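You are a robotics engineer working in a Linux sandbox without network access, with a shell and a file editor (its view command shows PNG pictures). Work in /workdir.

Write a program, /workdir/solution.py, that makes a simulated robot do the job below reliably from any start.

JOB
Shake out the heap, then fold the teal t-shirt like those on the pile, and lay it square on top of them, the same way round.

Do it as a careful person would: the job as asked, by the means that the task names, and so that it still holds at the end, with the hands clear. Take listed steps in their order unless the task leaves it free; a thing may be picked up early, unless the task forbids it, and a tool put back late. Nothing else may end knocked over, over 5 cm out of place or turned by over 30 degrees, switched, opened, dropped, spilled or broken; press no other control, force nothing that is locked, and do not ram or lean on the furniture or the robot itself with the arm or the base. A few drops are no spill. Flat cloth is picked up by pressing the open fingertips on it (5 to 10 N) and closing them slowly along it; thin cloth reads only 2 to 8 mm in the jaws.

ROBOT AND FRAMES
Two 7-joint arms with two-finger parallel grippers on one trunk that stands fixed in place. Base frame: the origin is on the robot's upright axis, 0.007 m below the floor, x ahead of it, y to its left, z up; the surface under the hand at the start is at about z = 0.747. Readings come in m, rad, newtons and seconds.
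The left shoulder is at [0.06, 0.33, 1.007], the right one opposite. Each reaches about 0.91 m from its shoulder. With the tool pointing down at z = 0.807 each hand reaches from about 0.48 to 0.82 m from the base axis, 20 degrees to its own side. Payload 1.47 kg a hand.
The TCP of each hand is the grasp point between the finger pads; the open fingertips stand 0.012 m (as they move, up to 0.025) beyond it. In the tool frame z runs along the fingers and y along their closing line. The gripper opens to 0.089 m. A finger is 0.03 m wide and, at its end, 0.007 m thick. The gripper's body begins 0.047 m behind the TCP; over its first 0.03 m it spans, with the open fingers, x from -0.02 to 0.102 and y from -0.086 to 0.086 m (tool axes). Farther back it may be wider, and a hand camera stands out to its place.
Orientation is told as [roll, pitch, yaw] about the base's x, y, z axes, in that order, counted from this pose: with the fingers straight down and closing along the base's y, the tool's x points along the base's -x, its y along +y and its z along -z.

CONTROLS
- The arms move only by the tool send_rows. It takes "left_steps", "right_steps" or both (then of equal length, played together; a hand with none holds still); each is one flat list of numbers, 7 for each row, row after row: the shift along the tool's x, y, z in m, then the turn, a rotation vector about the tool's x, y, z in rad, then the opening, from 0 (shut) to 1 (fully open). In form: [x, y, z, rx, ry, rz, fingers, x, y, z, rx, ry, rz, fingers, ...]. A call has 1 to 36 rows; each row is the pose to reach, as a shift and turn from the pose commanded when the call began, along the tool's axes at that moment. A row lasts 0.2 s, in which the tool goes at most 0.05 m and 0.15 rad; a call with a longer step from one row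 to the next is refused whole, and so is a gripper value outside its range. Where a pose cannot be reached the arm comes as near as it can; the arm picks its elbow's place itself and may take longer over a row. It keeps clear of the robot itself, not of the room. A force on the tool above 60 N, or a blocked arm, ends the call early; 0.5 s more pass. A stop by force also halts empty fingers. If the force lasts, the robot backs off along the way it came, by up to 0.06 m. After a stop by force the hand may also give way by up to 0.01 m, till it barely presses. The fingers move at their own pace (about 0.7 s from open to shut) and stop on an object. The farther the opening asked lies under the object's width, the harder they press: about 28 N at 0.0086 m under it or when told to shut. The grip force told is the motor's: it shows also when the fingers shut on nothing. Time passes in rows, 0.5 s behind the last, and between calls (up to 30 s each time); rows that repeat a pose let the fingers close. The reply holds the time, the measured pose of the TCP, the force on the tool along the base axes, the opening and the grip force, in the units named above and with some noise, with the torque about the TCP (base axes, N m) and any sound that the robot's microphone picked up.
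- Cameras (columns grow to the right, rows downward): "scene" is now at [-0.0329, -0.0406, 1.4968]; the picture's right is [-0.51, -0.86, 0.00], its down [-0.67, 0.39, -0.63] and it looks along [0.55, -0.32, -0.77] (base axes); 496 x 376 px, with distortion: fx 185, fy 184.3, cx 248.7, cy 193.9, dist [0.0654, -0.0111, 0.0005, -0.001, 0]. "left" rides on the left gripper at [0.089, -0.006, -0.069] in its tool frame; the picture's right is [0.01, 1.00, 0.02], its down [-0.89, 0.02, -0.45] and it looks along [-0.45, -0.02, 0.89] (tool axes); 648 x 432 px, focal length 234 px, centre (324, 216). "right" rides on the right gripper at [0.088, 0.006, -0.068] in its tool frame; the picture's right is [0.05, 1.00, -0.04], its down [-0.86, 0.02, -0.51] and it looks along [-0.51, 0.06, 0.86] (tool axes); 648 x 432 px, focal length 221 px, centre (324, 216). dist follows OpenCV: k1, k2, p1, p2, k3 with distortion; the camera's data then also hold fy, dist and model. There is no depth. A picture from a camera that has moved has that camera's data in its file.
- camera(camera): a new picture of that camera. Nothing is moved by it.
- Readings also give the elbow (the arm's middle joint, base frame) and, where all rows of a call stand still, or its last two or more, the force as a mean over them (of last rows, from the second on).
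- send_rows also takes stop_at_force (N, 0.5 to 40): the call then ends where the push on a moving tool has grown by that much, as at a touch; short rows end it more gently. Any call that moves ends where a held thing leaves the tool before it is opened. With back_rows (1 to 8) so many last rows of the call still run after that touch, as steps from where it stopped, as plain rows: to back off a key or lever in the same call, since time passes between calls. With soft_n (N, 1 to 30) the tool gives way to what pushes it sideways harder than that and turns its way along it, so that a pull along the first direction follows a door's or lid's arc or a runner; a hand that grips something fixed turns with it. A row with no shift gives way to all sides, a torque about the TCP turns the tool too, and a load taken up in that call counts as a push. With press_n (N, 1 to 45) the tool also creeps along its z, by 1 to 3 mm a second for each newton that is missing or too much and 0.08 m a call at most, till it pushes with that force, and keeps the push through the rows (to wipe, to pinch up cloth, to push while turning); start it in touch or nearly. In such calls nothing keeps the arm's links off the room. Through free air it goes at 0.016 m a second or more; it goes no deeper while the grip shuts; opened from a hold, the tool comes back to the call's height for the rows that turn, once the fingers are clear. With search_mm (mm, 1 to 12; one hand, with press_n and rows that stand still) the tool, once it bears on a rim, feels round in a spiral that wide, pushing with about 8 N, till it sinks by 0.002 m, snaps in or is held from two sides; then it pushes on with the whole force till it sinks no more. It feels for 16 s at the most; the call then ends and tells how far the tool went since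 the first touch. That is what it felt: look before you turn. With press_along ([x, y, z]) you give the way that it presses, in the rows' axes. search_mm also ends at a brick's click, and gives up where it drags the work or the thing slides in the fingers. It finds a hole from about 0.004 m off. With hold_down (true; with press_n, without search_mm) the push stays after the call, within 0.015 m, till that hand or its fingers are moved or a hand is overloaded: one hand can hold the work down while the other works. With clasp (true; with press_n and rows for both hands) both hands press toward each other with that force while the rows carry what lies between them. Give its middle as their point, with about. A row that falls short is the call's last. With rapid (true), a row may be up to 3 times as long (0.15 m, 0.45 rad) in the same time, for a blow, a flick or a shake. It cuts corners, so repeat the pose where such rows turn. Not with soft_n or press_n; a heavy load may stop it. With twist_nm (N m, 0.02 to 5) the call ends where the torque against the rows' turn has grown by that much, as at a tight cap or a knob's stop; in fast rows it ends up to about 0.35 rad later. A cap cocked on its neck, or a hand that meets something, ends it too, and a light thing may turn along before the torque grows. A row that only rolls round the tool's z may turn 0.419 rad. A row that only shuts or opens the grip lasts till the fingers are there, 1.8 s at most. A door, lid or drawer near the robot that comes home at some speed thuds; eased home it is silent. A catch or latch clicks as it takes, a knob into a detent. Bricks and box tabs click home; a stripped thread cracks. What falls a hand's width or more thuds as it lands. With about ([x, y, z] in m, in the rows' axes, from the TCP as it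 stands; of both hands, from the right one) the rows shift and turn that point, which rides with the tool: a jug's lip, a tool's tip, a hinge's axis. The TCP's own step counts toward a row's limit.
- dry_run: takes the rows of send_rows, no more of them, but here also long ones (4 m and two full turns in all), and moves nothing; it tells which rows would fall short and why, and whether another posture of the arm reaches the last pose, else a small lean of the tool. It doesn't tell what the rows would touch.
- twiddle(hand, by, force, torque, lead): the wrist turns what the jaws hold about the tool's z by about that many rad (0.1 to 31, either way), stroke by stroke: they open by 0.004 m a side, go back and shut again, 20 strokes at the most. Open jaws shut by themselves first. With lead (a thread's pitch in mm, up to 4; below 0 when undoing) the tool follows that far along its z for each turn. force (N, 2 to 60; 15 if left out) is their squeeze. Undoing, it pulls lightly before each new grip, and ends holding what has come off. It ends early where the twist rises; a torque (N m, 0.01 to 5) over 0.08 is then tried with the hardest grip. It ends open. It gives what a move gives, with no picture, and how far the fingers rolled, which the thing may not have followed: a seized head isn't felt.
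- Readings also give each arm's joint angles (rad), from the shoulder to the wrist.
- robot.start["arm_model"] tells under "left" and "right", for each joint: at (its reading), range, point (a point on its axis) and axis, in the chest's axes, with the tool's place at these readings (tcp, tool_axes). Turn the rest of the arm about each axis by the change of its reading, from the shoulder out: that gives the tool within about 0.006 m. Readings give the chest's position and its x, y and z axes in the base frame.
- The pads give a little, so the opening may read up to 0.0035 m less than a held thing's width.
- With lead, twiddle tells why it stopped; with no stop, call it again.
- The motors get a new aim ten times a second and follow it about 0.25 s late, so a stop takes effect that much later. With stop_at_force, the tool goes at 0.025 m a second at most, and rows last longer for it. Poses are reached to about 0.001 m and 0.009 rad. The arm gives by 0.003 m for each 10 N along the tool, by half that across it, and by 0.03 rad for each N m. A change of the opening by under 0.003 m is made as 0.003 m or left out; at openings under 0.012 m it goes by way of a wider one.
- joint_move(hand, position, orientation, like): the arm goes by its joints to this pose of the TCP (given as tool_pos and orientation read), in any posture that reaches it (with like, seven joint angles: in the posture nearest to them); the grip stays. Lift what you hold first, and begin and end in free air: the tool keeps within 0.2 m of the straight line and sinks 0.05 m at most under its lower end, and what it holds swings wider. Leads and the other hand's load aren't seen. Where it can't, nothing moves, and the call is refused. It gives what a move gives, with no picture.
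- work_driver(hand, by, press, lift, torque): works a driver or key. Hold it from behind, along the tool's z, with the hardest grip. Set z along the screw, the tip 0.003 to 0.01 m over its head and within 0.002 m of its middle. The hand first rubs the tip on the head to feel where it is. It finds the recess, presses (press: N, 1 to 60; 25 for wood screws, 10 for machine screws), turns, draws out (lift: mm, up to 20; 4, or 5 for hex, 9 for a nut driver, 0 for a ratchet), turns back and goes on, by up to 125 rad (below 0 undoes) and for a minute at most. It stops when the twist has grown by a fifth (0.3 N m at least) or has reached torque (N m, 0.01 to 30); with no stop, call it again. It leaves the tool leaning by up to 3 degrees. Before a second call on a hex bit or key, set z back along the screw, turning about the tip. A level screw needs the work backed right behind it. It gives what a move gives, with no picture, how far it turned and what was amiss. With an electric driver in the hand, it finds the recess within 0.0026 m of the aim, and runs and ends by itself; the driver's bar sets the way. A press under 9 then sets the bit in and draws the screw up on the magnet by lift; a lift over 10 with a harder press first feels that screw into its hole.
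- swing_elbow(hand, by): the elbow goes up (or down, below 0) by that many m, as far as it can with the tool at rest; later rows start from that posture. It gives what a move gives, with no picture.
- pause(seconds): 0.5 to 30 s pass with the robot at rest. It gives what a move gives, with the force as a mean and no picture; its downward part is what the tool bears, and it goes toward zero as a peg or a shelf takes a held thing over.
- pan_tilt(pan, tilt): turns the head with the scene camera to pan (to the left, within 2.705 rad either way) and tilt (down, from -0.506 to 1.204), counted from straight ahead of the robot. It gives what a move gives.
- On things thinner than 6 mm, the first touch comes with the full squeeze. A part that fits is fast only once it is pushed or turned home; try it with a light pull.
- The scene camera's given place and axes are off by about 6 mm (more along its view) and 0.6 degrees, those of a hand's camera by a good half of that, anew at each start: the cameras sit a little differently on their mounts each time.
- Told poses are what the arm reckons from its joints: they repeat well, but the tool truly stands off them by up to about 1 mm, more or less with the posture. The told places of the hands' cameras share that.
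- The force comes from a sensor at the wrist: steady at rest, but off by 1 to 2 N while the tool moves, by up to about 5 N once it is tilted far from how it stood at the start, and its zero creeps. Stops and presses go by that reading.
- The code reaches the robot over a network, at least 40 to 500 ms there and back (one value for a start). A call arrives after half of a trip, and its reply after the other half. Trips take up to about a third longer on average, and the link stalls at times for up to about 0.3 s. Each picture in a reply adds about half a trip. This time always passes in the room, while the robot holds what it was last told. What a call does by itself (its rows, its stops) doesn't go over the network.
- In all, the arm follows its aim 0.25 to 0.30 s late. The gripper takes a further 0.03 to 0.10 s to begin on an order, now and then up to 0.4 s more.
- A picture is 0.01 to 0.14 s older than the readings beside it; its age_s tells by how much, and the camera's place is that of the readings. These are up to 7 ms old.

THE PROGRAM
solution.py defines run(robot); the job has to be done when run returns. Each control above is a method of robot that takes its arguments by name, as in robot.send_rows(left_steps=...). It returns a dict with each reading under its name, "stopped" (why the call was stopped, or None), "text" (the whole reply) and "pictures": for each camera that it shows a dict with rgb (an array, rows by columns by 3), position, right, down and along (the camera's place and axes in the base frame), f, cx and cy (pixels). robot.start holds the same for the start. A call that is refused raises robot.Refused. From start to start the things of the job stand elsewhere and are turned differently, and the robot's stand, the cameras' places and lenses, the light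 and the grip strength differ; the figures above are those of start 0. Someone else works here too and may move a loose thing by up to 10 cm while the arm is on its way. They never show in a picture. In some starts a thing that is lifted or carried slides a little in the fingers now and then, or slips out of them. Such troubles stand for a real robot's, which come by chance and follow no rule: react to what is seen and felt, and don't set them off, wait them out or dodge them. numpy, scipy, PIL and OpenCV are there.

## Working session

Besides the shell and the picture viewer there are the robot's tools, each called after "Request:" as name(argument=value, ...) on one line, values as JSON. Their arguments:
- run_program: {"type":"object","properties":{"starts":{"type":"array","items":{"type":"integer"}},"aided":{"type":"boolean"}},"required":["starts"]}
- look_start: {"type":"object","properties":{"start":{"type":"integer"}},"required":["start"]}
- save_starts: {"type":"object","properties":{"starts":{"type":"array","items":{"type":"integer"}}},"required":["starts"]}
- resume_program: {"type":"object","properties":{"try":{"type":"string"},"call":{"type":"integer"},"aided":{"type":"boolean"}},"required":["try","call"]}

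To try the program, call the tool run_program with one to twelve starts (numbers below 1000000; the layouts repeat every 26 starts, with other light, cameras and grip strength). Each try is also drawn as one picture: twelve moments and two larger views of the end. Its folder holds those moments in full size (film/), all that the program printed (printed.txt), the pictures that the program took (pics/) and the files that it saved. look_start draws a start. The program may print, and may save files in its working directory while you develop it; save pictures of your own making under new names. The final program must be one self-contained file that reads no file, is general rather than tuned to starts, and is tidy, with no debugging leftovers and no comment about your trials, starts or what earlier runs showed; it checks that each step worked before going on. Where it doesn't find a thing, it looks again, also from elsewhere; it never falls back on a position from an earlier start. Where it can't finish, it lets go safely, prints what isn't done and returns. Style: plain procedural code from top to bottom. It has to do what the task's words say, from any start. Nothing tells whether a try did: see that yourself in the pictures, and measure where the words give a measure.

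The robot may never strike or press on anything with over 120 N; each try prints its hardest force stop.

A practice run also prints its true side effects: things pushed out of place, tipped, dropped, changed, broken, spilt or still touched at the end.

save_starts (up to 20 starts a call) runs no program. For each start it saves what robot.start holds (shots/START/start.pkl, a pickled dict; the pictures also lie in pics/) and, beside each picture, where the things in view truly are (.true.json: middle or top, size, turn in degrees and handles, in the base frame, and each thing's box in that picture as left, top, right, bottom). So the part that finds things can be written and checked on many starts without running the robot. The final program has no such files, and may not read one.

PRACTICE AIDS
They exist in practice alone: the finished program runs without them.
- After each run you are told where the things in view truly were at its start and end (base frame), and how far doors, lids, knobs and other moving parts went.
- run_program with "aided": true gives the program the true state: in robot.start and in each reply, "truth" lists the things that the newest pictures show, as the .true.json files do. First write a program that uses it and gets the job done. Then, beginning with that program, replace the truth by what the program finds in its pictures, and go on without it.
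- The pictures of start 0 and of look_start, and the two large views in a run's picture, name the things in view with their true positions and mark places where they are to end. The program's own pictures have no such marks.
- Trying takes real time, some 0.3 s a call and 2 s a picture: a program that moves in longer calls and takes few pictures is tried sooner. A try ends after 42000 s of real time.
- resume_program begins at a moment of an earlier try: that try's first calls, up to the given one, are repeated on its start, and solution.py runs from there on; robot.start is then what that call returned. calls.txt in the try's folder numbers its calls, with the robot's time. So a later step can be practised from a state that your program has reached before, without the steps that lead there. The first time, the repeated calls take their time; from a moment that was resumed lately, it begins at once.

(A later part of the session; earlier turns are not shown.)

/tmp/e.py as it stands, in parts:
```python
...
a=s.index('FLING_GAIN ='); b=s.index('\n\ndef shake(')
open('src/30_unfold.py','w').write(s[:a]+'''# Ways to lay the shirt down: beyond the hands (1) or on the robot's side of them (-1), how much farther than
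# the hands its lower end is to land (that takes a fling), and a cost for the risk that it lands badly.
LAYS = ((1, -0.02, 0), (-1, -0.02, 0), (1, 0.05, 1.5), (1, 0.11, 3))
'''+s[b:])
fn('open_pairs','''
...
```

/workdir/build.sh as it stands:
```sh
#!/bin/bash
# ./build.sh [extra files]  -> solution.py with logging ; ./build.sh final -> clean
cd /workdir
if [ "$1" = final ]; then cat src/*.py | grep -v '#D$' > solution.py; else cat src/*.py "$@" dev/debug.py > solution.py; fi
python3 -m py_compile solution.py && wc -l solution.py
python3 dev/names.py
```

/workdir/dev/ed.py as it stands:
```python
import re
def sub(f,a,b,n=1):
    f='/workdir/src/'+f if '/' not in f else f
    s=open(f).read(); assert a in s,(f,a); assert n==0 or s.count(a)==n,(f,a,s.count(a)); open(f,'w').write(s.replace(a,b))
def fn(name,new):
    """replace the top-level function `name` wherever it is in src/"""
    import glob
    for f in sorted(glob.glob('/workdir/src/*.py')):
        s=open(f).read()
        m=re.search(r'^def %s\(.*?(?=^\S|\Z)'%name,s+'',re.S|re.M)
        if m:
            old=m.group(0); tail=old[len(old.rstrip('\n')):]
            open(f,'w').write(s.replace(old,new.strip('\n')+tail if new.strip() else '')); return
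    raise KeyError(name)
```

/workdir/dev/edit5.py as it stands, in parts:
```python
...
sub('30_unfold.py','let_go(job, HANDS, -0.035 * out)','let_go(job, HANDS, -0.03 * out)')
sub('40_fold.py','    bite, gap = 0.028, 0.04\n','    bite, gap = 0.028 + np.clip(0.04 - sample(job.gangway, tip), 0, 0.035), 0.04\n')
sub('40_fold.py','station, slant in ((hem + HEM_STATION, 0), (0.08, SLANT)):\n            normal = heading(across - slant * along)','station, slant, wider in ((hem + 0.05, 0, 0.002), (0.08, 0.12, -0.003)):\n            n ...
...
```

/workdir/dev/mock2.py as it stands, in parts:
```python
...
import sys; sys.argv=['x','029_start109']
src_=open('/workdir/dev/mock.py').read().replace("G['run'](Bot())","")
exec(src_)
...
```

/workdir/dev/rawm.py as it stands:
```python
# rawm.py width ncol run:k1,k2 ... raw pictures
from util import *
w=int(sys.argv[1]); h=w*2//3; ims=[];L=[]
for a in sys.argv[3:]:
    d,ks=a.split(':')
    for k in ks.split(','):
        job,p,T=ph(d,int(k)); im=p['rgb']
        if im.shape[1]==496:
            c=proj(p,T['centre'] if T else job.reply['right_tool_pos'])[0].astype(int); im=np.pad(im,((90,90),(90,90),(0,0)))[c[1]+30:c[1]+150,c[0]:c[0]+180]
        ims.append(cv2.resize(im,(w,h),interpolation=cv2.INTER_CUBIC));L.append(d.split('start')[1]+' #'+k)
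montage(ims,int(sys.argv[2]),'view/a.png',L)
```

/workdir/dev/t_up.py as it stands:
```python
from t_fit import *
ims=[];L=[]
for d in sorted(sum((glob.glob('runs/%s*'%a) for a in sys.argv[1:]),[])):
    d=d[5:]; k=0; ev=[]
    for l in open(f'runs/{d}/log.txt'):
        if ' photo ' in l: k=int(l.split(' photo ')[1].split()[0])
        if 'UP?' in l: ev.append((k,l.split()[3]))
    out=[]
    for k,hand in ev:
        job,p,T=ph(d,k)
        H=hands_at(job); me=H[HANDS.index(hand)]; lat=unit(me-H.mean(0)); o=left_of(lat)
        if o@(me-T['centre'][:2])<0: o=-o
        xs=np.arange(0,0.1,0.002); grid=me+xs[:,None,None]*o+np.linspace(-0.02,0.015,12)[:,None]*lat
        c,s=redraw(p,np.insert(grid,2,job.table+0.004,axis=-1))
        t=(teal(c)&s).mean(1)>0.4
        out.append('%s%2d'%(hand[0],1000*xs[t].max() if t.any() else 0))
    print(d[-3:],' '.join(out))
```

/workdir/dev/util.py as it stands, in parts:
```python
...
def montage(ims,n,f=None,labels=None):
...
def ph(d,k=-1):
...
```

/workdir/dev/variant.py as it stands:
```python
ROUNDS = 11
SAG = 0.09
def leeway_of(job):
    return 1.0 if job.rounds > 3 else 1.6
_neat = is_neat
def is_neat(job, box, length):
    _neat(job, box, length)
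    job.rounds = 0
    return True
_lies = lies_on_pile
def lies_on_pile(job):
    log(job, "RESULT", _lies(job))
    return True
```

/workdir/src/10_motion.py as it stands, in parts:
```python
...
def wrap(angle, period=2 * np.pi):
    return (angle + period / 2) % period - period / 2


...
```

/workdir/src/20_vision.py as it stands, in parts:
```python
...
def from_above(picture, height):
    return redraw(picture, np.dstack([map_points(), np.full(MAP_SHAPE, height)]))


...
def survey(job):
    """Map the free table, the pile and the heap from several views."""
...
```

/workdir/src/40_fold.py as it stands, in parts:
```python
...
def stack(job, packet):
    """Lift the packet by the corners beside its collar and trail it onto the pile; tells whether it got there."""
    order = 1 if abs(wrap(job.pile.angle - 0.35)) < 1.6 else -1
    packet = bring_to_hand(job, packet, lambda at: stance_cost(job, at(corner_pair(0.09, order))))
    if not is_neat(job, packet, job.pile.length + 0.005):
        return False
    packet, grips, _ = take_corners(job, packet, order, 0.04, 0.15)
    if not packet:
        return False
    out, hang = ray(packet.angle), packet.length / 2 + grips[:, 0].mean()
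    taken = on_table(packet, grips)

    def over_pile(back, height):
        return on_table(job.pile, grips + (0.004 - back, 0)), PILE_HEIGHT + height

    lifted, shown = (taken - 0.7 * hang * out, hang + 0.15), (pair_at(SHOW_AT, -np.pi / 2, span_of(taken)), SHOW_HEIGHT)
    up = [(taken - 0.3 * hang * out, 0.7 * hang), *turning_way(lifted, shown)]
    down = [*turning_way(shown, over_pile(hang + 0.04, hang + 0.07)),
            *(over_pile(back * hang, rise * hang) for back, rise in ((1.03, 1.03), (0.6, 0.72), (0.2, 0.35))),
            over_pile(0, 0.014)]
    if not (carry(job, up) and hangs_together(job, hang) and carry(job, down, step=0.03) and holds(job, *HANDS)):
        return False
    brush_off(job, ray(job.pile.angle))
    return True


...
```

```bash
cd /workdir && python3 - <<'E'
import sys; sys.path.insert(0,'/workdir/dev')
from ed import *
sub('40_fold.py','abs(wrap(job.pile.angle - 0.35)) < 1.6','abs(wrap(job.pile.angle - 0.4)) < 1.52')
E
./build.sh dev/variant.py
```

```text
1490 solution.py
```

Request:
run_program(starts=[157,158,159,160,161,162,163,164,165,166,167,168], aided=true)

```text
start 157: the program ran to its end; ended at 505 s after 158 calls; force stops 0; side effects: none; picture: runs/032_start157/film.png
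truly, at the start (base frame, m): teal t-shirt middle [0.458, -0.329, 0.783], its own corners (two of the hem, then the upper outer ends) [[0.451, -0.254, 0.749], [0.445, -0.296, 0.749], [0.455, -0.375, 0.749], [0.514, -0.231, 0.749]], the middle of its top edge [0.512, -0.347, 0.749], 20% lying open; folded teal t-shirt middle [0.511, 0.082, 0.778]; folded teal t-shirt middle [0.509, 0.09, 0.758]
truly, at the end (base frame, m): teal t-shirt middle [0.507, 0.068, 0.8], its own corners (two of the hem, then the upper outer ends) [[0.531, 0.149, 0.794], [0.59, 0.134, 0.798], [0.535, -0.031, 0.802], [0.389, 0.105, 0.783]], the middle of its top edge [0.583, 0.154, 0.793], 30% lying open

start 158: the program ran to its end; ended at 494 s after 161 calls; force stops 0; side effects: none; picture: runs/032_start158/film.png
truly, at the start (base frame, m): teal t-shirt middle [0.56, -0.277, 0.763], its own corners (two of the hem, then the upper outer ends) [[0.611, -0.294, 0.736], [0.56, -0.287, 0.775], [0.63, -0.228, 0.736], [0.541, -0.358, 0.736]], the middle of its top edge [0.541, -0.251, 0.737], 19% lying open; folded teal t-shirt middle [0.492, 0.071, 0.765]; folded teal t-shirt middle [0.498, 0.077, 0.745]
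truly, at the end (base frame, m): teal t-shirt middle [0.465, 0.073, 0.786], its own corners (two of the hem, then the upper outer ends) [[0.552, 0.085, 0.787], [0.576, 0.038, 0.785], [0.443, 0.08, 0.786], [0.382, 0.174, 0.765]], the middle of its top edge [0.577, 0.079, 0.789], 28% lying open

start 159: the program ran to its end; ended at 402 s after 118 calls; force stops 0; side effects: none; picture: runs/032_start159/film.png
truly, at the start (base frame, m): teal t-shirt middle [0.587, -0.277, 0.763], its own corners (two of the hem, then the upper outer ends) [[0.635, -0.3, 0.734], [0.605, -0.3, 0.744], [0.662, -0.2, 0.734], [0.564, -0.356, 0.734]], the middle of its top edge [0.558, -0.182, 0.742], 19% lying open; folded teal t-shirt middle [0.562, -0.043, 0.763]; folded teal t-shirt middle [0.564, -0.035, 0.743]
truly, at the end (base frame, m): teal t-shirt middle [0.554, -0.469, 0.754], its own corners (two of the hem, then the upper outer ends) [[0.623, -0.615, 0.735], [0.573, -0.609, 0.738], [0.556, -0.357, 0.742], [0.497, -0.437, 0.735]], the middle of its top edge [0.631, -0.327, 0.737], 36% lying open
Not done: the t-shirt is not folded: it would not come to lie neatly

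start 160: the program ran to its end; ended at 284 s after 108 calls; force stops 0; side effects: child tee on the floor; picture: runs/032_start160/film.png
truly, at the start (base frame, m): teal t-shirt middle [0.652, -0.338, 0.765], its own corners (two of the hem, then the upper outer ends) [[0.636, -0.271, 0.735], [0.642, -0.326, 0.734], [0.562, -0.396, 0.734], [0.714, -0.272, 0.734]], the middle of its top edge [0.655, -0.433, 0.735], 20% lying open; folded teal t-shirt middle [0.506, -0.102, 0.763]; folded teal t-shirt middle [0.514, -0.102, 0.743]
truly, at the end (base frame, m): teal t-shirt middle [0.438, -0.694, 0.019], its own corners (two of the hem, then the upper outer ends) [[0.346, -0.766, -0.005], [0.475, -0.692, 0.009], [0.496, -0.7, -0.006], [0.522, -0.786, -0.006]], the middle of its top edge [0.4, -0.677, -0.005], 21% lying open
Not done: the t-shirt is not folded: it would not come to lie neatly

start 161: the program ran to its end; ended at 483 s after 161 calls; force stops 0; side effects: none; picture: runs/032_start161/film.png
truly, at the start (base frame, m): teal t-shirt middle [0.57, -0.367, 0.771], its own corners (two of the hem, then the upper outer ends) [[0.598, -0.459, 0.746], [0.633, -0.392, 0.746], [0.67, -0.307, 0.746], [0.526, -0.439, 0.746]], the middle of its top edge [0.581, -0.284, 0.747], 20% lying open; folded teal t-shirt middle [0.432, 0.012, 0.775]; folded teal t-shirt middle [0.436, 0.02, 0.755]
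truly, at the end (base frame, m): teal t-shirt middle [0.412, 0.009, 0.797], its own corners (two of the hem, then the upper outer ends) [[0.511, 0.052, 0.795], [0.51, 0.017, 0.8], [0.408, -0.065, 0.792], [0.361, 0.059, 0.795]], the middle of its top edge [0.514, 0.036, 0.799], 27% lying open

start 162: the program ran to its end; ended at 508 s after 171 calls; force stops 0; side effects: none; picture: runs/032_start162/film.png
truly, at the start (base frame, m): teal t-shirt middle [0.467, -0.402, 0.775], its own corners (two of the hem, then the upper outer ends) [[0.447, -0.47, 0.748], [0.498, -0.446, 0.749], [0.586, -0.387, 0.749], [0.399, -0.471, 0.748]], the middle of its top edge [0.494, -0.358, 0.748], 22% lying open; folded teal t-shirt middle [0.496, -0.008, 0.777]; folded teal t-shirt middle [0.501, -0.001, 0.757]
truly, at the end (base frame, m): teal t-shirt middle [0.481, -0.011, 0.799], its own corners (two of the hem, then the upper outer ends) [[0.58, 0.041, 0.808], [0.583, -0.027, 0.801], [0.518, -0.062, 0.793], [0.4, 0.021, 0.795]], the middle of its top edge [0.582, 0.022, 0.8], 28% lying open

start 163: the program ran to its end; ended at 570 s after 180 calls; force stops 0; side effects: none; picture: runs/032_start163/film.png
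truly, at the start (base frame, m): teal t-shirt middle [0.478, -0.383, 0.782], its own corners (two of the hem, then the upper outer ends) [[0.477, -0.428, 0.75], [0.487, -0.395, 0.75], [0.573, -0.35, 0.749], [0.435, -0.462, 0.749]], the middle of its top edge [0.482, -0.342, 0.75], 18% lying open; folded teal t-shirt middle [0.432, -0.035, 0.778]; folded teal t-shirt middle [0.44, -0.033, 0.758]
truly, at the end (base frame, m): teal t-shirt middle [0.433, -0.024, 0.801], its own corners (two of the hem, then the upper outer ends) [[0.521, -0.063, 0.804], [0.502, -0.117, 0.813], [0.444, 0.008, 0.806], [0.439, -0.029, 0.793]], the middle of its top edge [0.504, -0.091, 0.811], 27% lying open

start 164: the program ran to its end; ended at 270 s after 86 calls; force stops 0; side effects: none; picture: runs/032_start164/film.png
truly, at the start (base frame, m): teal t-shirt middle [0.513, -0.286, 0.763], its own corners (two of the hem, then the upper outer ends) [[0.467, -0.309, 0.733], [0.514, -0.278, 0.746], [0.437, -0.356, 0.732], [0.595, -0.217, 0.732]], the middle of its top edge [0.531, -0.381, 0.733], 21% lying open; folded teal t-shirt middle [0.449, -0.048, 0.761]; folded teal t-shirt middle [0.454, -0.041, 0.741]
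truly, at the end (base frame, m): teal t-shirt middle [0.556, -0.386, 0.737], its own corners (two of the hem, then the upper outer ends) [[0.623, -0.629, 0.75], [0.547, -0.455, 0.733], [0.69, -0.164, 0.737], [0.333, -0.449, 0.736]], the middle of its top edge [0.47, -0.235, 0.733], 68% lying open
Not done: the t-shirt is not folded: it would not come to lie neatly

start 165: the program ran to its end; ended at 415 s after 140 calls; force stops 0; side effects: none; picture: runs/032_start165/film.png
truly, at the start (base frame, m): teal t-shirt middle [0.408, -0.383, 0.769], its own corners (two of the hem, then the upper outer ends) [[0.447, -0.421, 0.738], [0.404, -0.385, 0.756], [0.506, -0.34, 0.738], [0.359, -0.435, 0.738]], the middle of its top edge [0.425, -0.281, 0.739], 19% lying open; folded teal t-shirt middle [0.426, -0.05, 0.767]; folded teal t-shirt middle [0.426, -0.042, 0.747]; white basket middle [0.774, 0.001, 0.767], turned -78.0 degrees
truly, at the end (base frame, m): teal t-shirt middle [0.405, -0.06, 0.791], its own corners (two of the hem, then the upper outer ends) [[0.445, 0.0, 0.78], [0.515, -0.034, 0.785], [0.375, -0.03, 0.805], [0.355, -0.059, 0.787]], the middle of its top edge [0.494, 0.005, 0.779], 28% lying open

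start 166: the program ran to its end; ended at 527 s after 175 calls; force stops 0; side effects: none; picture: runs/032_start166/film.png
truly, at the start (base frame, m): teal t-shirt middle [0.506, -0.367, 0.777], its own corners (two of the hem, then the upper outer ends) [[0.508, -0.317, 0.746], [0.503, -0.36, 0.759], [0.414, -0.419, 0.746], [0.603, -0.326, 0.746]], the middle of its top edge [0.497, -0.477, 0.751], 22% lying open; folded teal t-shirt middle [0.424, 0.019, 0.774]; folded teal t-shirt middle [0.427, 0.027, 0.754]
truly, at the end (base frame, m): teal t-shirt middle [0.408, 0.002, 0.796], its own corners (two of the hem, then the upper outer ends) [[0.504, 0.076, 0.805], [0.506, 0.034, 0.805], [0.456, -0.052, 0.79], [0.342, -0.002, 0.8]], the middle of its top edge [0.488, 0.058, 0.804], 27% lying open

start 167: the program ran to its end; ended at 519 s after 180 calls; force stops 0; side effects: none; picture: runs/032_start167/film.png
truly, at the start (base frame, m): teal t-shirt middle [0.484, -0.421, 0.776], its own corners (two of the hem, then the upper outer ends) [[0.463, -0.385, 0.741], [0.481, -0.385, 0.758], [0.462, -0.47, 0.74], [0.552, -0.372, 0.74]], the middle of its top edge [0.518, -0.467, 0.741], 18% lying open; folded teal t-shirt middle [0.429, -0.067, 0.769]; folded teal t-shirt middle [0.433, -0.059, 0.749]; white basket middle [0.73, -0.057, 0.769], turned -80.0 degrees
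truly, at the end (base frame, m): teal t-shirt middle [0.417, -0.069, 0.795], its own corners (two of the hem, then the upper outer ends) [[0.524, -0.003, 0.797], [0.518, -0.066, 0.785], [0.436, -0.055, 0.785], [0.357, -0.026, 0.832]], the middle of its top edge [0.489, -0.116, 0.802], 27% lying open

start 168: the program ran to its end; ended at 443 s after 121 calls; force stops 0; side effects: none; picture: runs/032_start168/film.png
truly, at the start (base frame, m): teal t-shirt middle [0.556, -0.262, 0.769], its own corners (two of the hem, then the upper outer ends) [[0.583, -0.281, 0.735], [0.569, -0.251, 0.735], [0.491, -0.194, 0.734], [0.523, -0.358, 0.734]], the middle of its top edge [0.474, -0.268, 0.735], 20% lying open; folded teal t-shirt middle [0.478, 0.154, 0.763]; folded teal t-shirt middle [0.47, 0.158, 0.743]
truly, at the end (base frame, m): teal t-shirt middle [0.588, -0.318, 0.749], its own corners (two of the hem, then the upper outer ends) [[0.593, -0.118, 0.744], [0.67, -0.138, 0.744], [0.599, -0.394, 0.734], [0.482, -0.3, 0.749]], the middle of its top edge [0.578, -0.527, 0.742], 47% lying open
Not done: the t-shirt is not folded: it would not come to lie neatly
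```

```bash
cd /workdir; cat dev/story.py | head -50; python3 dev/story.py 032 2>&1 | cut -c1-330; python3 dev/t_land.py 032; python3 dev/t_up.py 032; N=330 C=6 python3 dev/ends.py 032_start{157,158,161,162,163,165,166,167}
```

```text
# story.py prefix : one line of decisions per run, with photo numbers
import sys,glob,re
for d in sorted(glob.glob('/workdir/runs/%s*'%sys.argv[1])):
    out=[];k=0;flaw=''
    for l in open(d+'/log.txt'):
        m=re.match(r'\[(\d+) (\d+)/\d+\] +(\S+) ?(.*)',l)
        if not m: continue
        w,r=m.group(3),m.group(4); f=[float(x) for x in re.findall(r'-?\d+\.?\d*(?:e-?\d+)?',r)]
        if w=='photo': k=int(f[0])
        elif w=='OPEN?':
            out.append('open%d(%s%s)'%(k,','.join('%.1f'%x for x in f[:-2]),' P' if f[-1]>=.0004 else ''))
        elif w=='SINGLE': out.append('%s%d'%({'any':'s','tip':'s','top':'T','end':'e','flank':'f'}.get(r.split()[0],r.split()[0]),k))
        elif w=='ENDS': out.append('ENDS%d'%k)
        elif w=='PAIR': out.append('-'.join(re.findall(r"'(\w+)'",r))+str(k))
        elif w=='LAY': out.append('lay'+('F' if 'gain 0.1' in r else '+' if 'way 1' in r else '-'))
        elif w=='UNREACHABLE': out.append('UNREACH')
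        elif w=='PULL': out.append('t')
        elif w=='AIM': out.append('aim%.0f%s'%(f[0],'' if f[10] else 'r'))
        elif w=='NEAT?': out.append('NEAT%d(%s)'%(k,','.join('%.1f'%x for x in f[:-2])))
        elif w=='HALVE': out.append('HALVE%d(%.2f>%.3f)'%(k,f[1],f[2]))
        elif w=='TOGETHER?': out.append('tog%d(%s)'%(k,'%.0f'%(1e4*f[0]) if f else 'none'))
        elif w=='ONPILE?': out.append('ON%d(%s)'%(k,','.join('%.0f'%(1000*x) for x in f)))
        elif w in('RESULT','TAKEBACK'): out.append(w+r[0])
        elif w=='UP?' and f[0]>.25: out.append('notup')
        elif w=='PILE' and out: out.append('PILE')
        elif w=='mv' and '!!' in r and 'stop_at_force' not in r: out.append('!!%s'%m.group(1))
        elif w=='mv' and "press_n': 7" in r and re.search(r'g0\.[0-8]:',r): out.append('miss')
    print(d[-2:],' '.join(out))
57 s8 e9 sleeves10 e11 ends12 lay+ sleeves14 lay+ hem17 lay- open19(0.6,0.7,0.1,0.1) t t t t aim1 NEAT27(0.4,0.4,0.3,0.5) HALVE30(0.03>0.045) aim0 NEAT31(0.4,2.2,0.7,0.7) tog34(244) PILE ON35(0,28,10,-14) RESULTT
58 s8 e9 ends10 lay+ s13 ends14 lay- sleeves16 lay- hem18 lay- open21(0.9,1.6,0.3,0.3) t t t t aim1 NEAT29(0.3,0.6,0.2,0.5) HALVE32(0.09>0.113) aim1 NEAT33(0.1,1.6,0.2,0.5) tog36(512) PILE ON37(13,21,-32,-10) RESULTF
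59 s8 e9 ends10 lay+ s13 e14 f15 e16 f17 e18 f19 e20
60 s8 e9 miss s10 miss s11 miss s12 miss s13 miss s14 miss s15 miss s16 miss s17 miss s18 miss
61 s8 ends9 lay+ s12 ends13 lay- hem15 lay+ open18(0.3,0.3,0.2,0.3) t t t t aim11 !!114 aim3 NEAT27(0.2,0.3,0.3,0.6) HALVE30(0.03>0.033) aim400 aim63 aim0 NEAT33(0.1,0.8,0.3,0.4) tog36(154) PILE ON37(11,12,-16,1) RESULTT
62 s8 e9 f10 e11 ends12 lay- sleeves14 lay- hem16 lay+ open19(0.8,0.5,0.2,0.2) t t t t aim1 NEAT29(0.4,0.7,0.5,0.4) HALVE32(0.03>0.046) aim374 aim73 aim0 NEAT35(0.1,0.7,0.2,0.4) tog38(212) PILE ON39(4,11,-10,-2) RESULTT
63 s8 e9 f10 e11 f12 ends13 lay- hem15 lay+ open18(0.4,0.4,0.1,0.4) t t t t aim9 !!133 aim1 NEAT29(0.2,0.2,0.4,0.4) HALVE32(0.03>0.044) aim274 aim94 aim0 NEAT35(0.0,1.0,0.2,0.4) tog38(98) PILE ON39(-1,22,3,1) RESULTT
64 s8 e9 f10 e11 ends12 lay- sleeves14 UNREACH sleeves15 UNREACH sleeves16 UNREACH sleeves17 UNREACH sleeves18 UNREACH sleeves19 UNREACH
65 s8 ends9 lay+ sleeves11 lay- hem13 lay- open15(0.5,0.7,0.1,0.3) t t t t aim6r aim2 NEAT24(0.2,0.6,0.5,0.5) HALVE27(0.06>0.071) aim18 aim0 NEAT29(0.6,0.7,0.2,0.2) tog32(487) PILE ON33(5,11,-6,-0) RESULTT
66 s8 e9 f10 e11 ends12 lay+ sleeves15 lay- hem18 lay+ open21(0.6,0.4,0.2,0.3) t t t t aim1 NEAT31(0.4,0.2,0.5,0.3) HALVE34(0.00>0.002) aim377 aim44 aim0 NEAT37(0.5,0.7,0.3,0.5) tog40(326) PILE ON41(13,13,-22,-12) RESULTT
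67 s8 e9 ends10 lay- hem12 lay- open14(0.9,1.3,0.4,0.5) sleeves14 lay+ hem17 lay- open19(0.5,0.1,0.3,0.2) t t t t aim8r aim8 aim4 NEAT31(0.4,0.5,0.4,0.5) miss miss HALVE35(0.03>0.041) aim22 aim0 NEAT37(0.2,0.7,0.3,0.5) tog40(578) RESULTF
68 s8 f9 e10 f11 e12 ends13 lay- s15 e16 ends17 lay- s19 e20
157 L425 w[170 161 174 178 184] | hem[-9  2] neck0 L210 W220 | hem[-9  2] neck0 L210 W220 4.4/6.7 0.0243
158 L432 w[178 187 174 172 164] | hem[-25  -9] neck-13 L218 W209 | hem[-25  -9] neck-13 L218 W209 3.2/6.8 0.0511
161 L423 w[161 166 170 182 185] | hem[-13 -21] neck-8 L218 W195 | hem[-13 -18] neck-8 L217 W193 6.4/3.9 0.0153
162 L426 w[173 185 187 184 188] | hem[ -9 -20] neck-10 L215 W193 | hem[ -5 -17] neck-6 L217 W190 7.3/6.7 0.0211
163 L417 w[163 180 183 183 169] | hem[-17  -6] neck-20 L210 W197 | hem[-14  -7] neck-19 L217 W196 5.9/7.6 0.0098
165 L421 w[177 189 181 179 171] | hem[-38 -13] neck-33 L205 W193 | hem[-36 -16] neck-31 L207 W192 4.9/5.2 0.0486
166 L425 w[165 174 175 178 178] | hem[  1 -20] neck-18 L222 W188 | hem[  3 -18] neck-20 L225 W190 5.2/4.8 0.0325
167 L417 w[177 188 181 180 174] | hem[-106  -57] neck-35 L198 W208 | hem[-110  -53] neck-32 L198 W207 6.5/7.3 0.0578
157 l28 r10 l34 r 4
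158 l16 r 2 l18 r 6
159 
160 
161 l50 r16 l10 r 4
162 l30 r18 l32 r 6
163 l40 r18 l24 r 4
164 
165 l18 r 0 l20 r18
166 l68 r24 l36 r10
167 l58 r 0 l24 r10
168 
```

View /workdir/view/a.png

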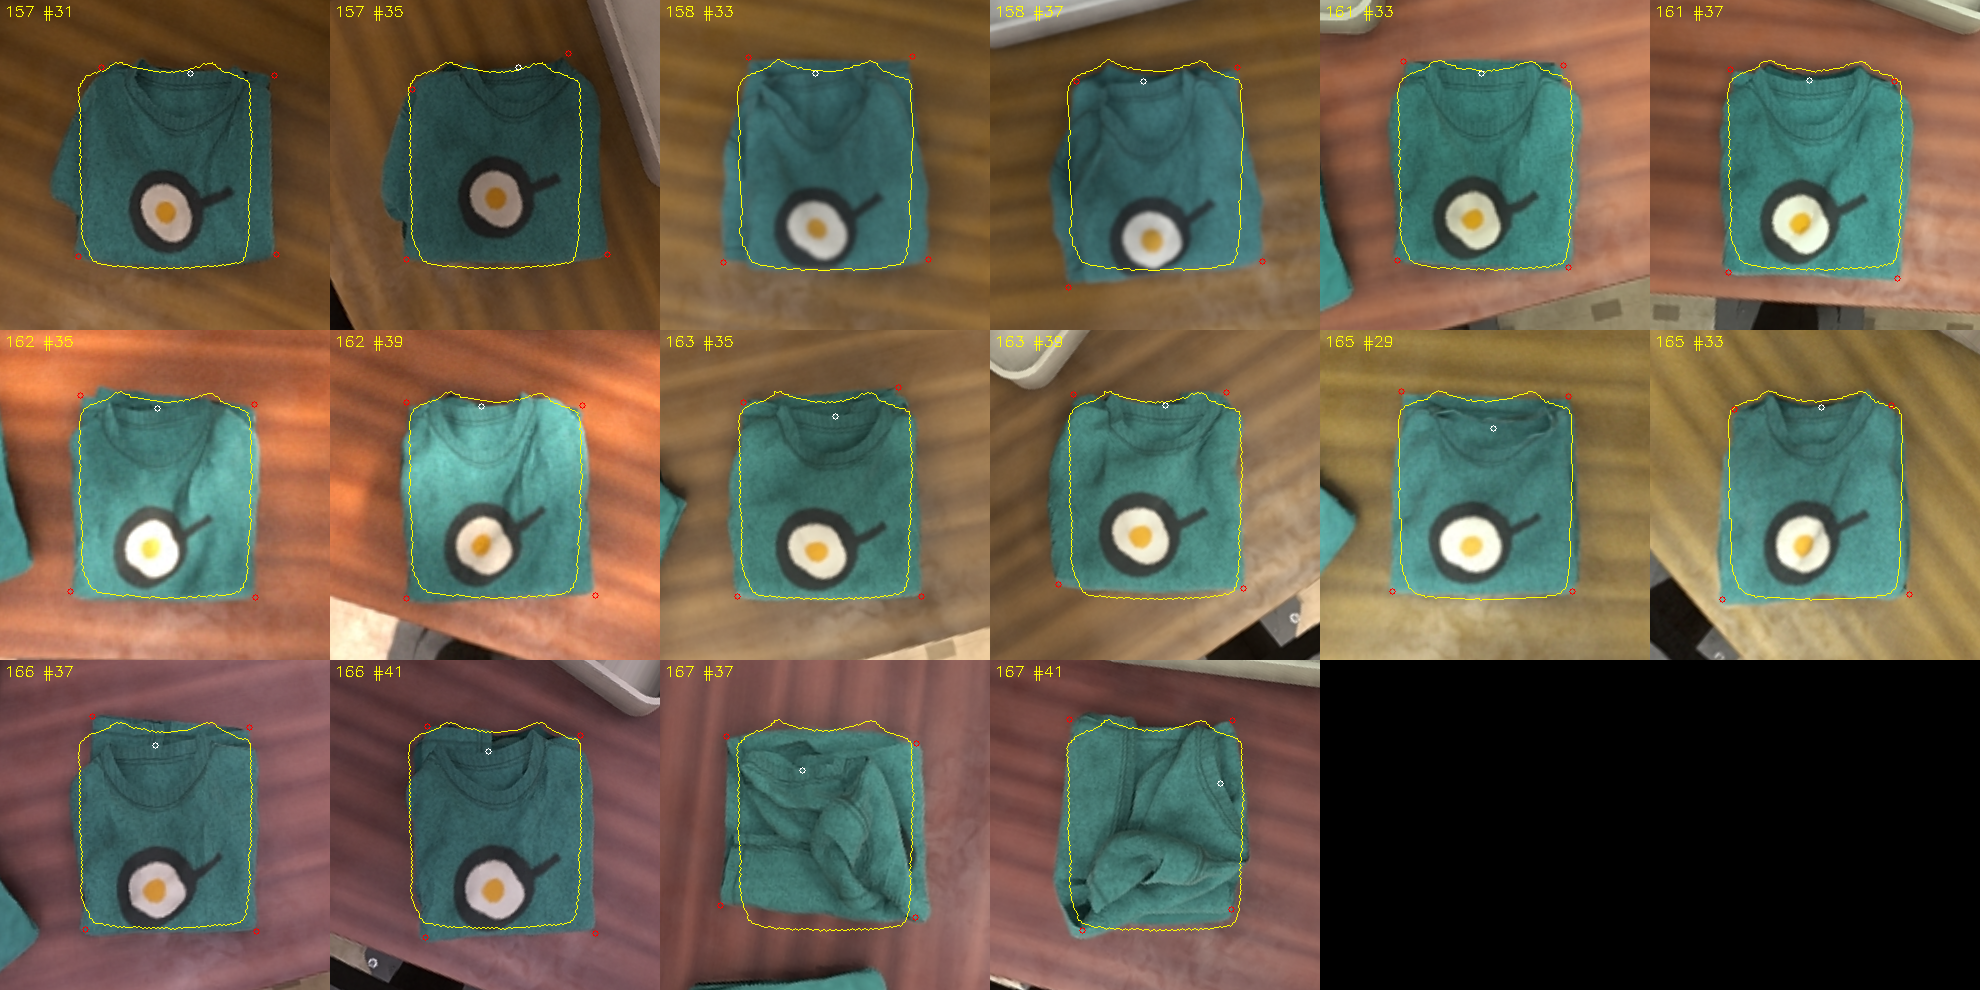

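```bash
cd /workdir && sed -n '/photo 8 /,/photo 11 /p' runs/032_start160/log.txt | cut -c1-260; python3 dev/rawm.py 600 3 032_start160:8,9,10
```

```text
[25 56/56] photo 8 right {'own_corners': [[0.636, -0.271, 0.735], [0.642, -0.326, 0.734], [0.562, -0.396, 0.734], [0.714, -0.272, 0.734]], 'neck': [0.655, -0.433, 0.735], 'lies_open': 0.2, 'top_z': 0.845}
[25 56/56] MOVED? None
[25 56/56] SINGLE tip [ 0.548 -0.356] 0.020000001415610313
[26 59/74]  mv r [ 0.566 -0.355  0.766  0.056 -0.     0.002] F[0.2, 0.4, 1.0] g44.4:0  
[27 68/321]  mv r [ 0.567 -0.355  0.761  0.051  0.011 -0.   ] F[0.6, 1.5, 6.5] g6.1:6 {'press_n': 7} 
[28 73/430]  mv r [ 0.371 -0.456  1.357  2.186  0.105 -0.024] F[0.1, 0.8, -0.7] g5.2:4  
[29 77/502]  mv r [ 0.371 -0.456  1.358  2.184  0.102 -0.024] F[-0.3, -0.2, -0.2] g5.2:4 {'rapid': True} 
[30 83/621]  mv r [ 0.555 -0.723  0.772  2.184 -0.006 -0.   ] F[-1.1, 0.5, 0.4] g5.2:4  
[31 85/675]  mv r [ 0.566 -0.739  0.843  2.184 -0.004 -0.   ] F[0.0, 0.3, 0.4] g30.4:0  
[32 91/685]  mv r [ 0.36  -0.532  1.138  0.001  0.347 -0.001] F[-0.1, 0.4, -0.1] g88.7:0  
[33 91/686] photo 9 right {'own_corners': [[0.346, -0.766, -0.005], [0.475, -0.692, 0.009], [0.496, -0.7, -0.006], [0.522, -0.786, -0.006]], 'neck': [0.4, -0.677, -0.005], 'lies_open': 0.21, 'top_z': 0.083}
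[33 91/686] MOVED? [-0.001 -0.001]
[33 91/686] ROPE 0.032253565481719974 148.7898504079601
[33 91/686] SINGLE end [ 0.4   -0.572] -0.06864310569391548
[34 95/690]  mv r [ 0.41  -0.586  0.766 -0.954  0.003  0.005] F[0.1, 0.3, 0.0] g44.7:0  
[35 100/693]  mv r [ 0.41  -0.587  0.75  -0.964 -0.008  0.001] F[-0.3, 0.3, 0.3] g0.0:23 {'press_n': 7} 
[36 101/695]  mv r [ 0.405 -0.588  0.748 -0.973 -0.012  0.   ] F[-6.2, -2.1, -2.6] g40.0:0  
[37 104/698]  mv r [ 0.421 -0.497  1.153 -0.426  0.005 -0.007] F[0.1, 0.2, -0.6] g88.7:0  
[38 108/701]  mv r [ 0.352 -0.605  1.139 -0.005  0.351  0.   ] F[-0.5, 0.3, 0.2] g88.7:0  
[39 109/702]  mv r [ 0.352 -0.607  1.139 -0.005  0.349  0.   ] F[0.0, 0.6, -0.1] g88.7:0 {'joint': 1} 
[40 109/703] photo 10 right {'own_corners': [[0.346, -0.766, -0.005], [0.475, -0.692, 0.009], [0.496, -0.7, -0.006], [0.522, -0.786, -0.006]], 'neck': [0.4, -0.677, -0.005], 'lies_open': 0.21, 'top_z': 0.083}
[40 109/703] MOVED? None
[40 109/703] SINGLE tip [ 0.418 -0.61 ] 0.026000000536441803
[41 115/707]  mv r [ 0.411 -0.627  0.765 -1.856 -0.006 -0.001] F[-0.6, 0.0, -0.2] g45.2:0  
[42 119/711]  mv r [ 0.413 -0.627  0.748 -1.861  0.004 -0.001] F[-0.3, 0.2, 0.2] g0.0:22 {'press_n': 7} 
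[43 121/712]  mv r [ 0.41  -0.628  0.748 -1.863 -0.001 -0.002] F[-3.8, -0.9, 0.2] g40.3:0  
[44 125/716]  mv r [ 0.421 -0.499  1.15  -0.44   0.005 -0.002] F[-0.4, 0.1, 0.1] g88.7:0  
[45 128/718]  mv r [ 0.353 -0.65   1.139 -0.003  0.344  0.001] F[-0.3, 0.4, 0.2] g88.7:0  
[46 128/719]  mv r [ 0.353 -0.65   1.139 -0.003  0.344  0.001] F[-0.1, 0.6, -0.3] g88.7:0 {'joint': 1} 
[47 128/720] photo 11 right {'own_corners': [[0.346, -0.766, -0.005], [0.475, -0.692, 0.009], [0.496, -0.7, -0.006], [0.522, -0.786, -0.006]], 'neck': [0.4, -0.677, -0.005], 'lies_open': 0.21, 'top_z': 0.083}
```

View /workdir/view/a.png

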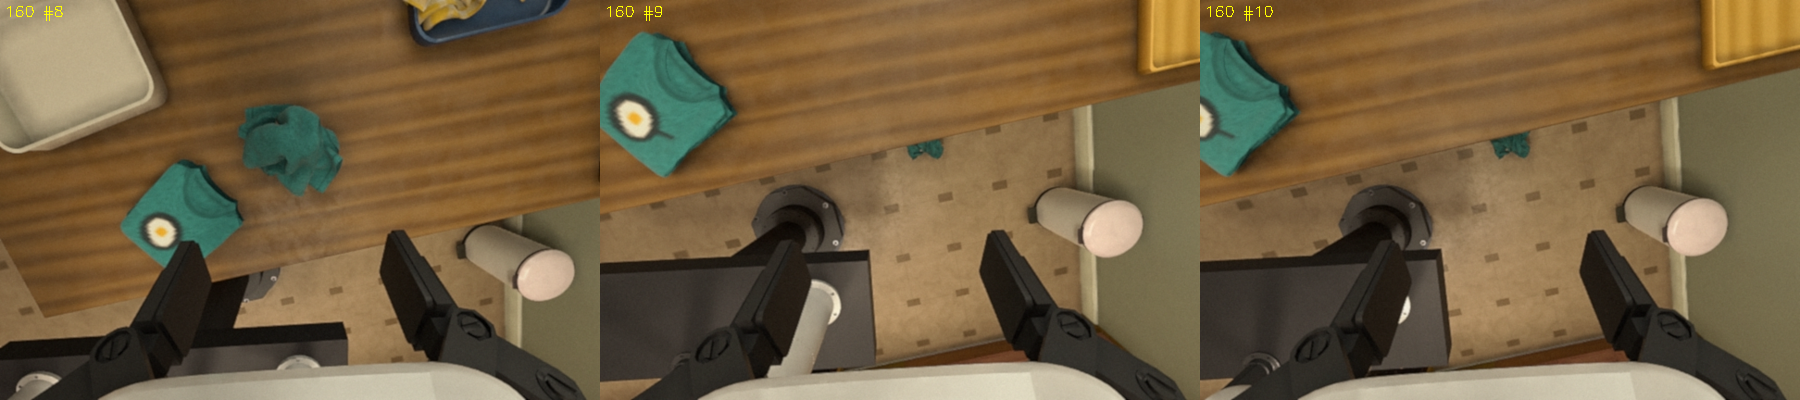

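View /workdir/runs/032_start160/film.png

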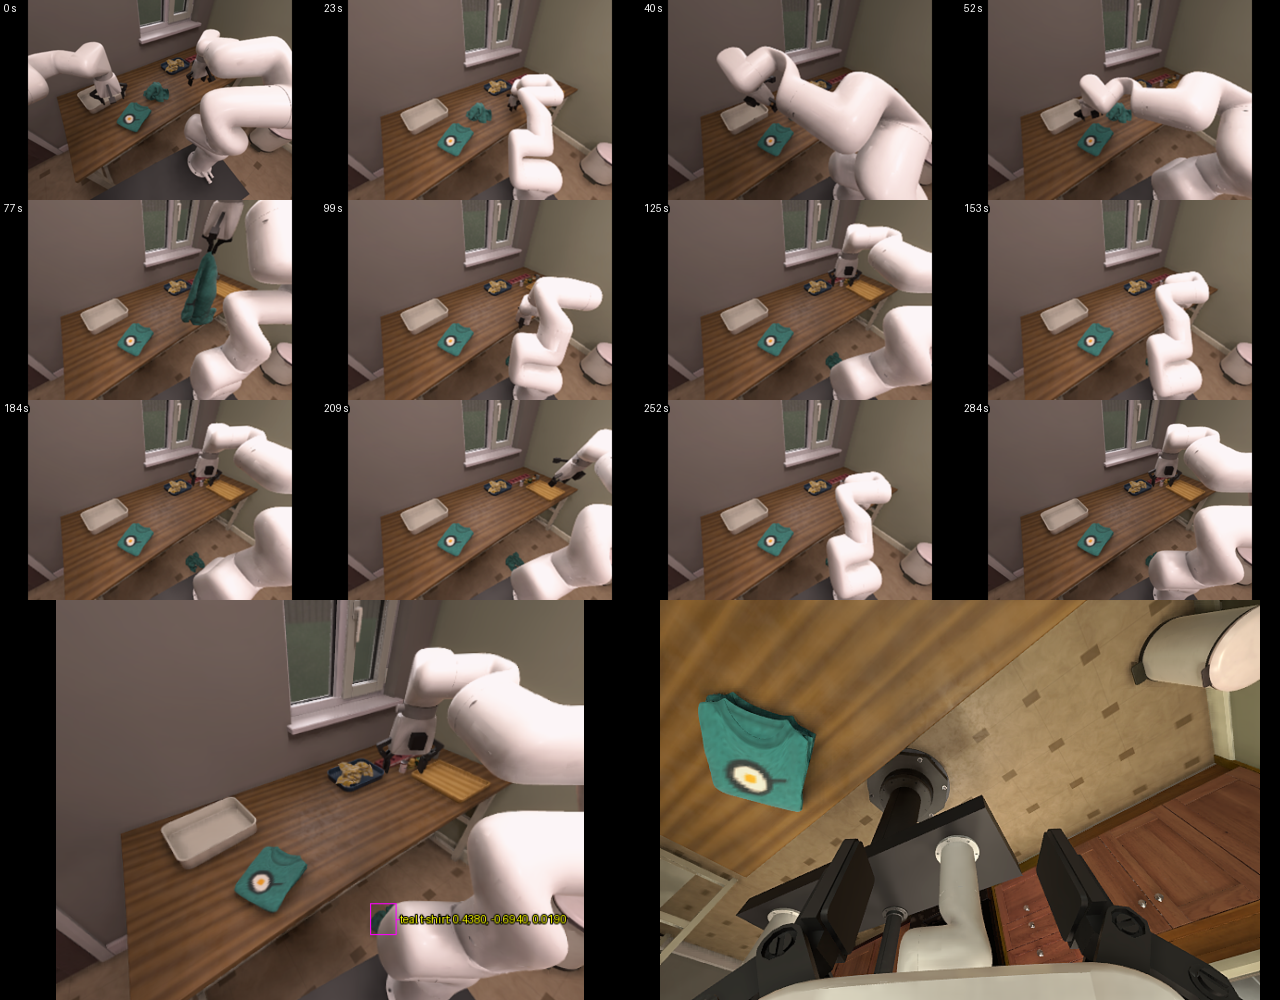

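```bash
cd /workdir && cat dev/t_survey.py; cat > dev/t_map.py <<'E'
# t_map.py prefix... : re-run the survey's mapping on the recorded first views
from t_fit import *
ims=[];L=[]
class Stop(Exception): pass
def touch_table(job,spot): job.spot=spot; raise Stop
_bt=bare_table
def bare_table(*a):
    r=_bt(*a); BARE.append(r); return r
for d in sorted(sum((glob.glob('runs/%s*'%a) for a in sys.argv[1:]),[])):
    d=d[5:]; n=[0]; BARE=[]
    def look(job,*a):
        n[0]+=1; return ph(d,n[0])[1]
    job=ph(d,1)[0]
    try: survey(job)
    except Stop: pass
    im=from_above(ph(d,1)[1],job.table)[0].clip(0,255).astype('u1').copy()
    for m,c in ((np.any(BARE,axis=0),(0,255,0)),(job.free,(255,0,255))):
        cv2.drawContours(im,cv2.findContours(m.astype('u1'),cv2.RETR_LIST,1)[0],-1,c,2)
    s=float(os.environ.get('S',0.5))
    ims.append(cv2.resize(im.transpose(1,0,2)[::-1,::-1],None,fx=s,fy=s,interpolation=cv2.INTER_AREA));L.append(d[-3:]+' %d'%n[0])
montage(ims,int(os.environ.get('C',4)),'view/a.png',L)
E
python3 dev/t_map.py 032
```

```text
from util import *
exec(open('src/10_motion.py').read()+open('src/20_vision.py').read())
ims=[];L=[]
for d in sorted(glob.glob('runs/00[45]_*')):
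    if d.endswith('t3'): continue
    f=sorted(glob.glob(d+'/pics/*_right.png'))
    s=int(d.split('start')[1])%26
    z=[t for t in json.load(open(f'shots/{s}/pics/000_scene.true.json'))['things'] if 'folded' in t['name']][0]['top_z']-.041
    p=loadpic(f[1])
    po=pose_at('right',[.45,-.38,1.28],0,.089,tilt=.45) if '005' in d else pose_at('right',[.5,-.45,1.25],0,.089,tilt=.25)
    p['clear']=unhidden(p,po)
    c,seen=from_above(p,z)
    cl=np.any([ndimage.binary_fill_holes(q) for q in pieces(teal(c)&seen,.008)],0)
    b=bare_table(c,seen,cl)
    o=c.copy(); o[~seen]*=.3; o[b,1]+=60; o[teal(c),2]=255
    ims.append(cv2.resize(o.clip(0,255).astype('u1').transpose(1,0,2)[::-1,::-1],None,fx=.4,fy=.4,interpolation=cv2.INTER_AREA));L.append(d[-7:])
montage(ims,5,'view/a.png',L)Traceback (most recent call last):
  File "/workdir/dev/t_map.py", line 14, in <module>
    try: survey(job)
         ~~~~~~^^^^^
  File "<string>", line 508, in survey
  File "<string>", line 408, in look
  File "<string>", line 379, in photo
AttributeError: 'types.SimpleNamespace' object has no attribute 'robot'
```

View /workdir/view/a.png

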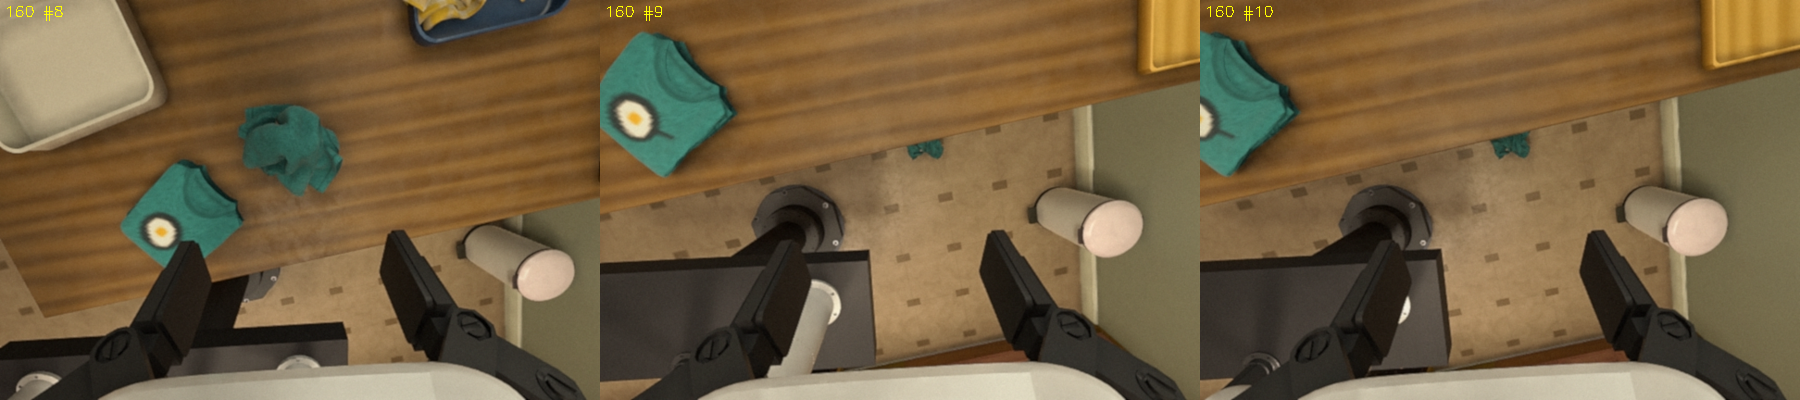

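```bash
cd /workdir && sed -i 's/^from t_fit import \*/from util import *\nexec(src())/' dev/t_map.py && python3 dev/t_map.py 032
```

```text
(no output)
```

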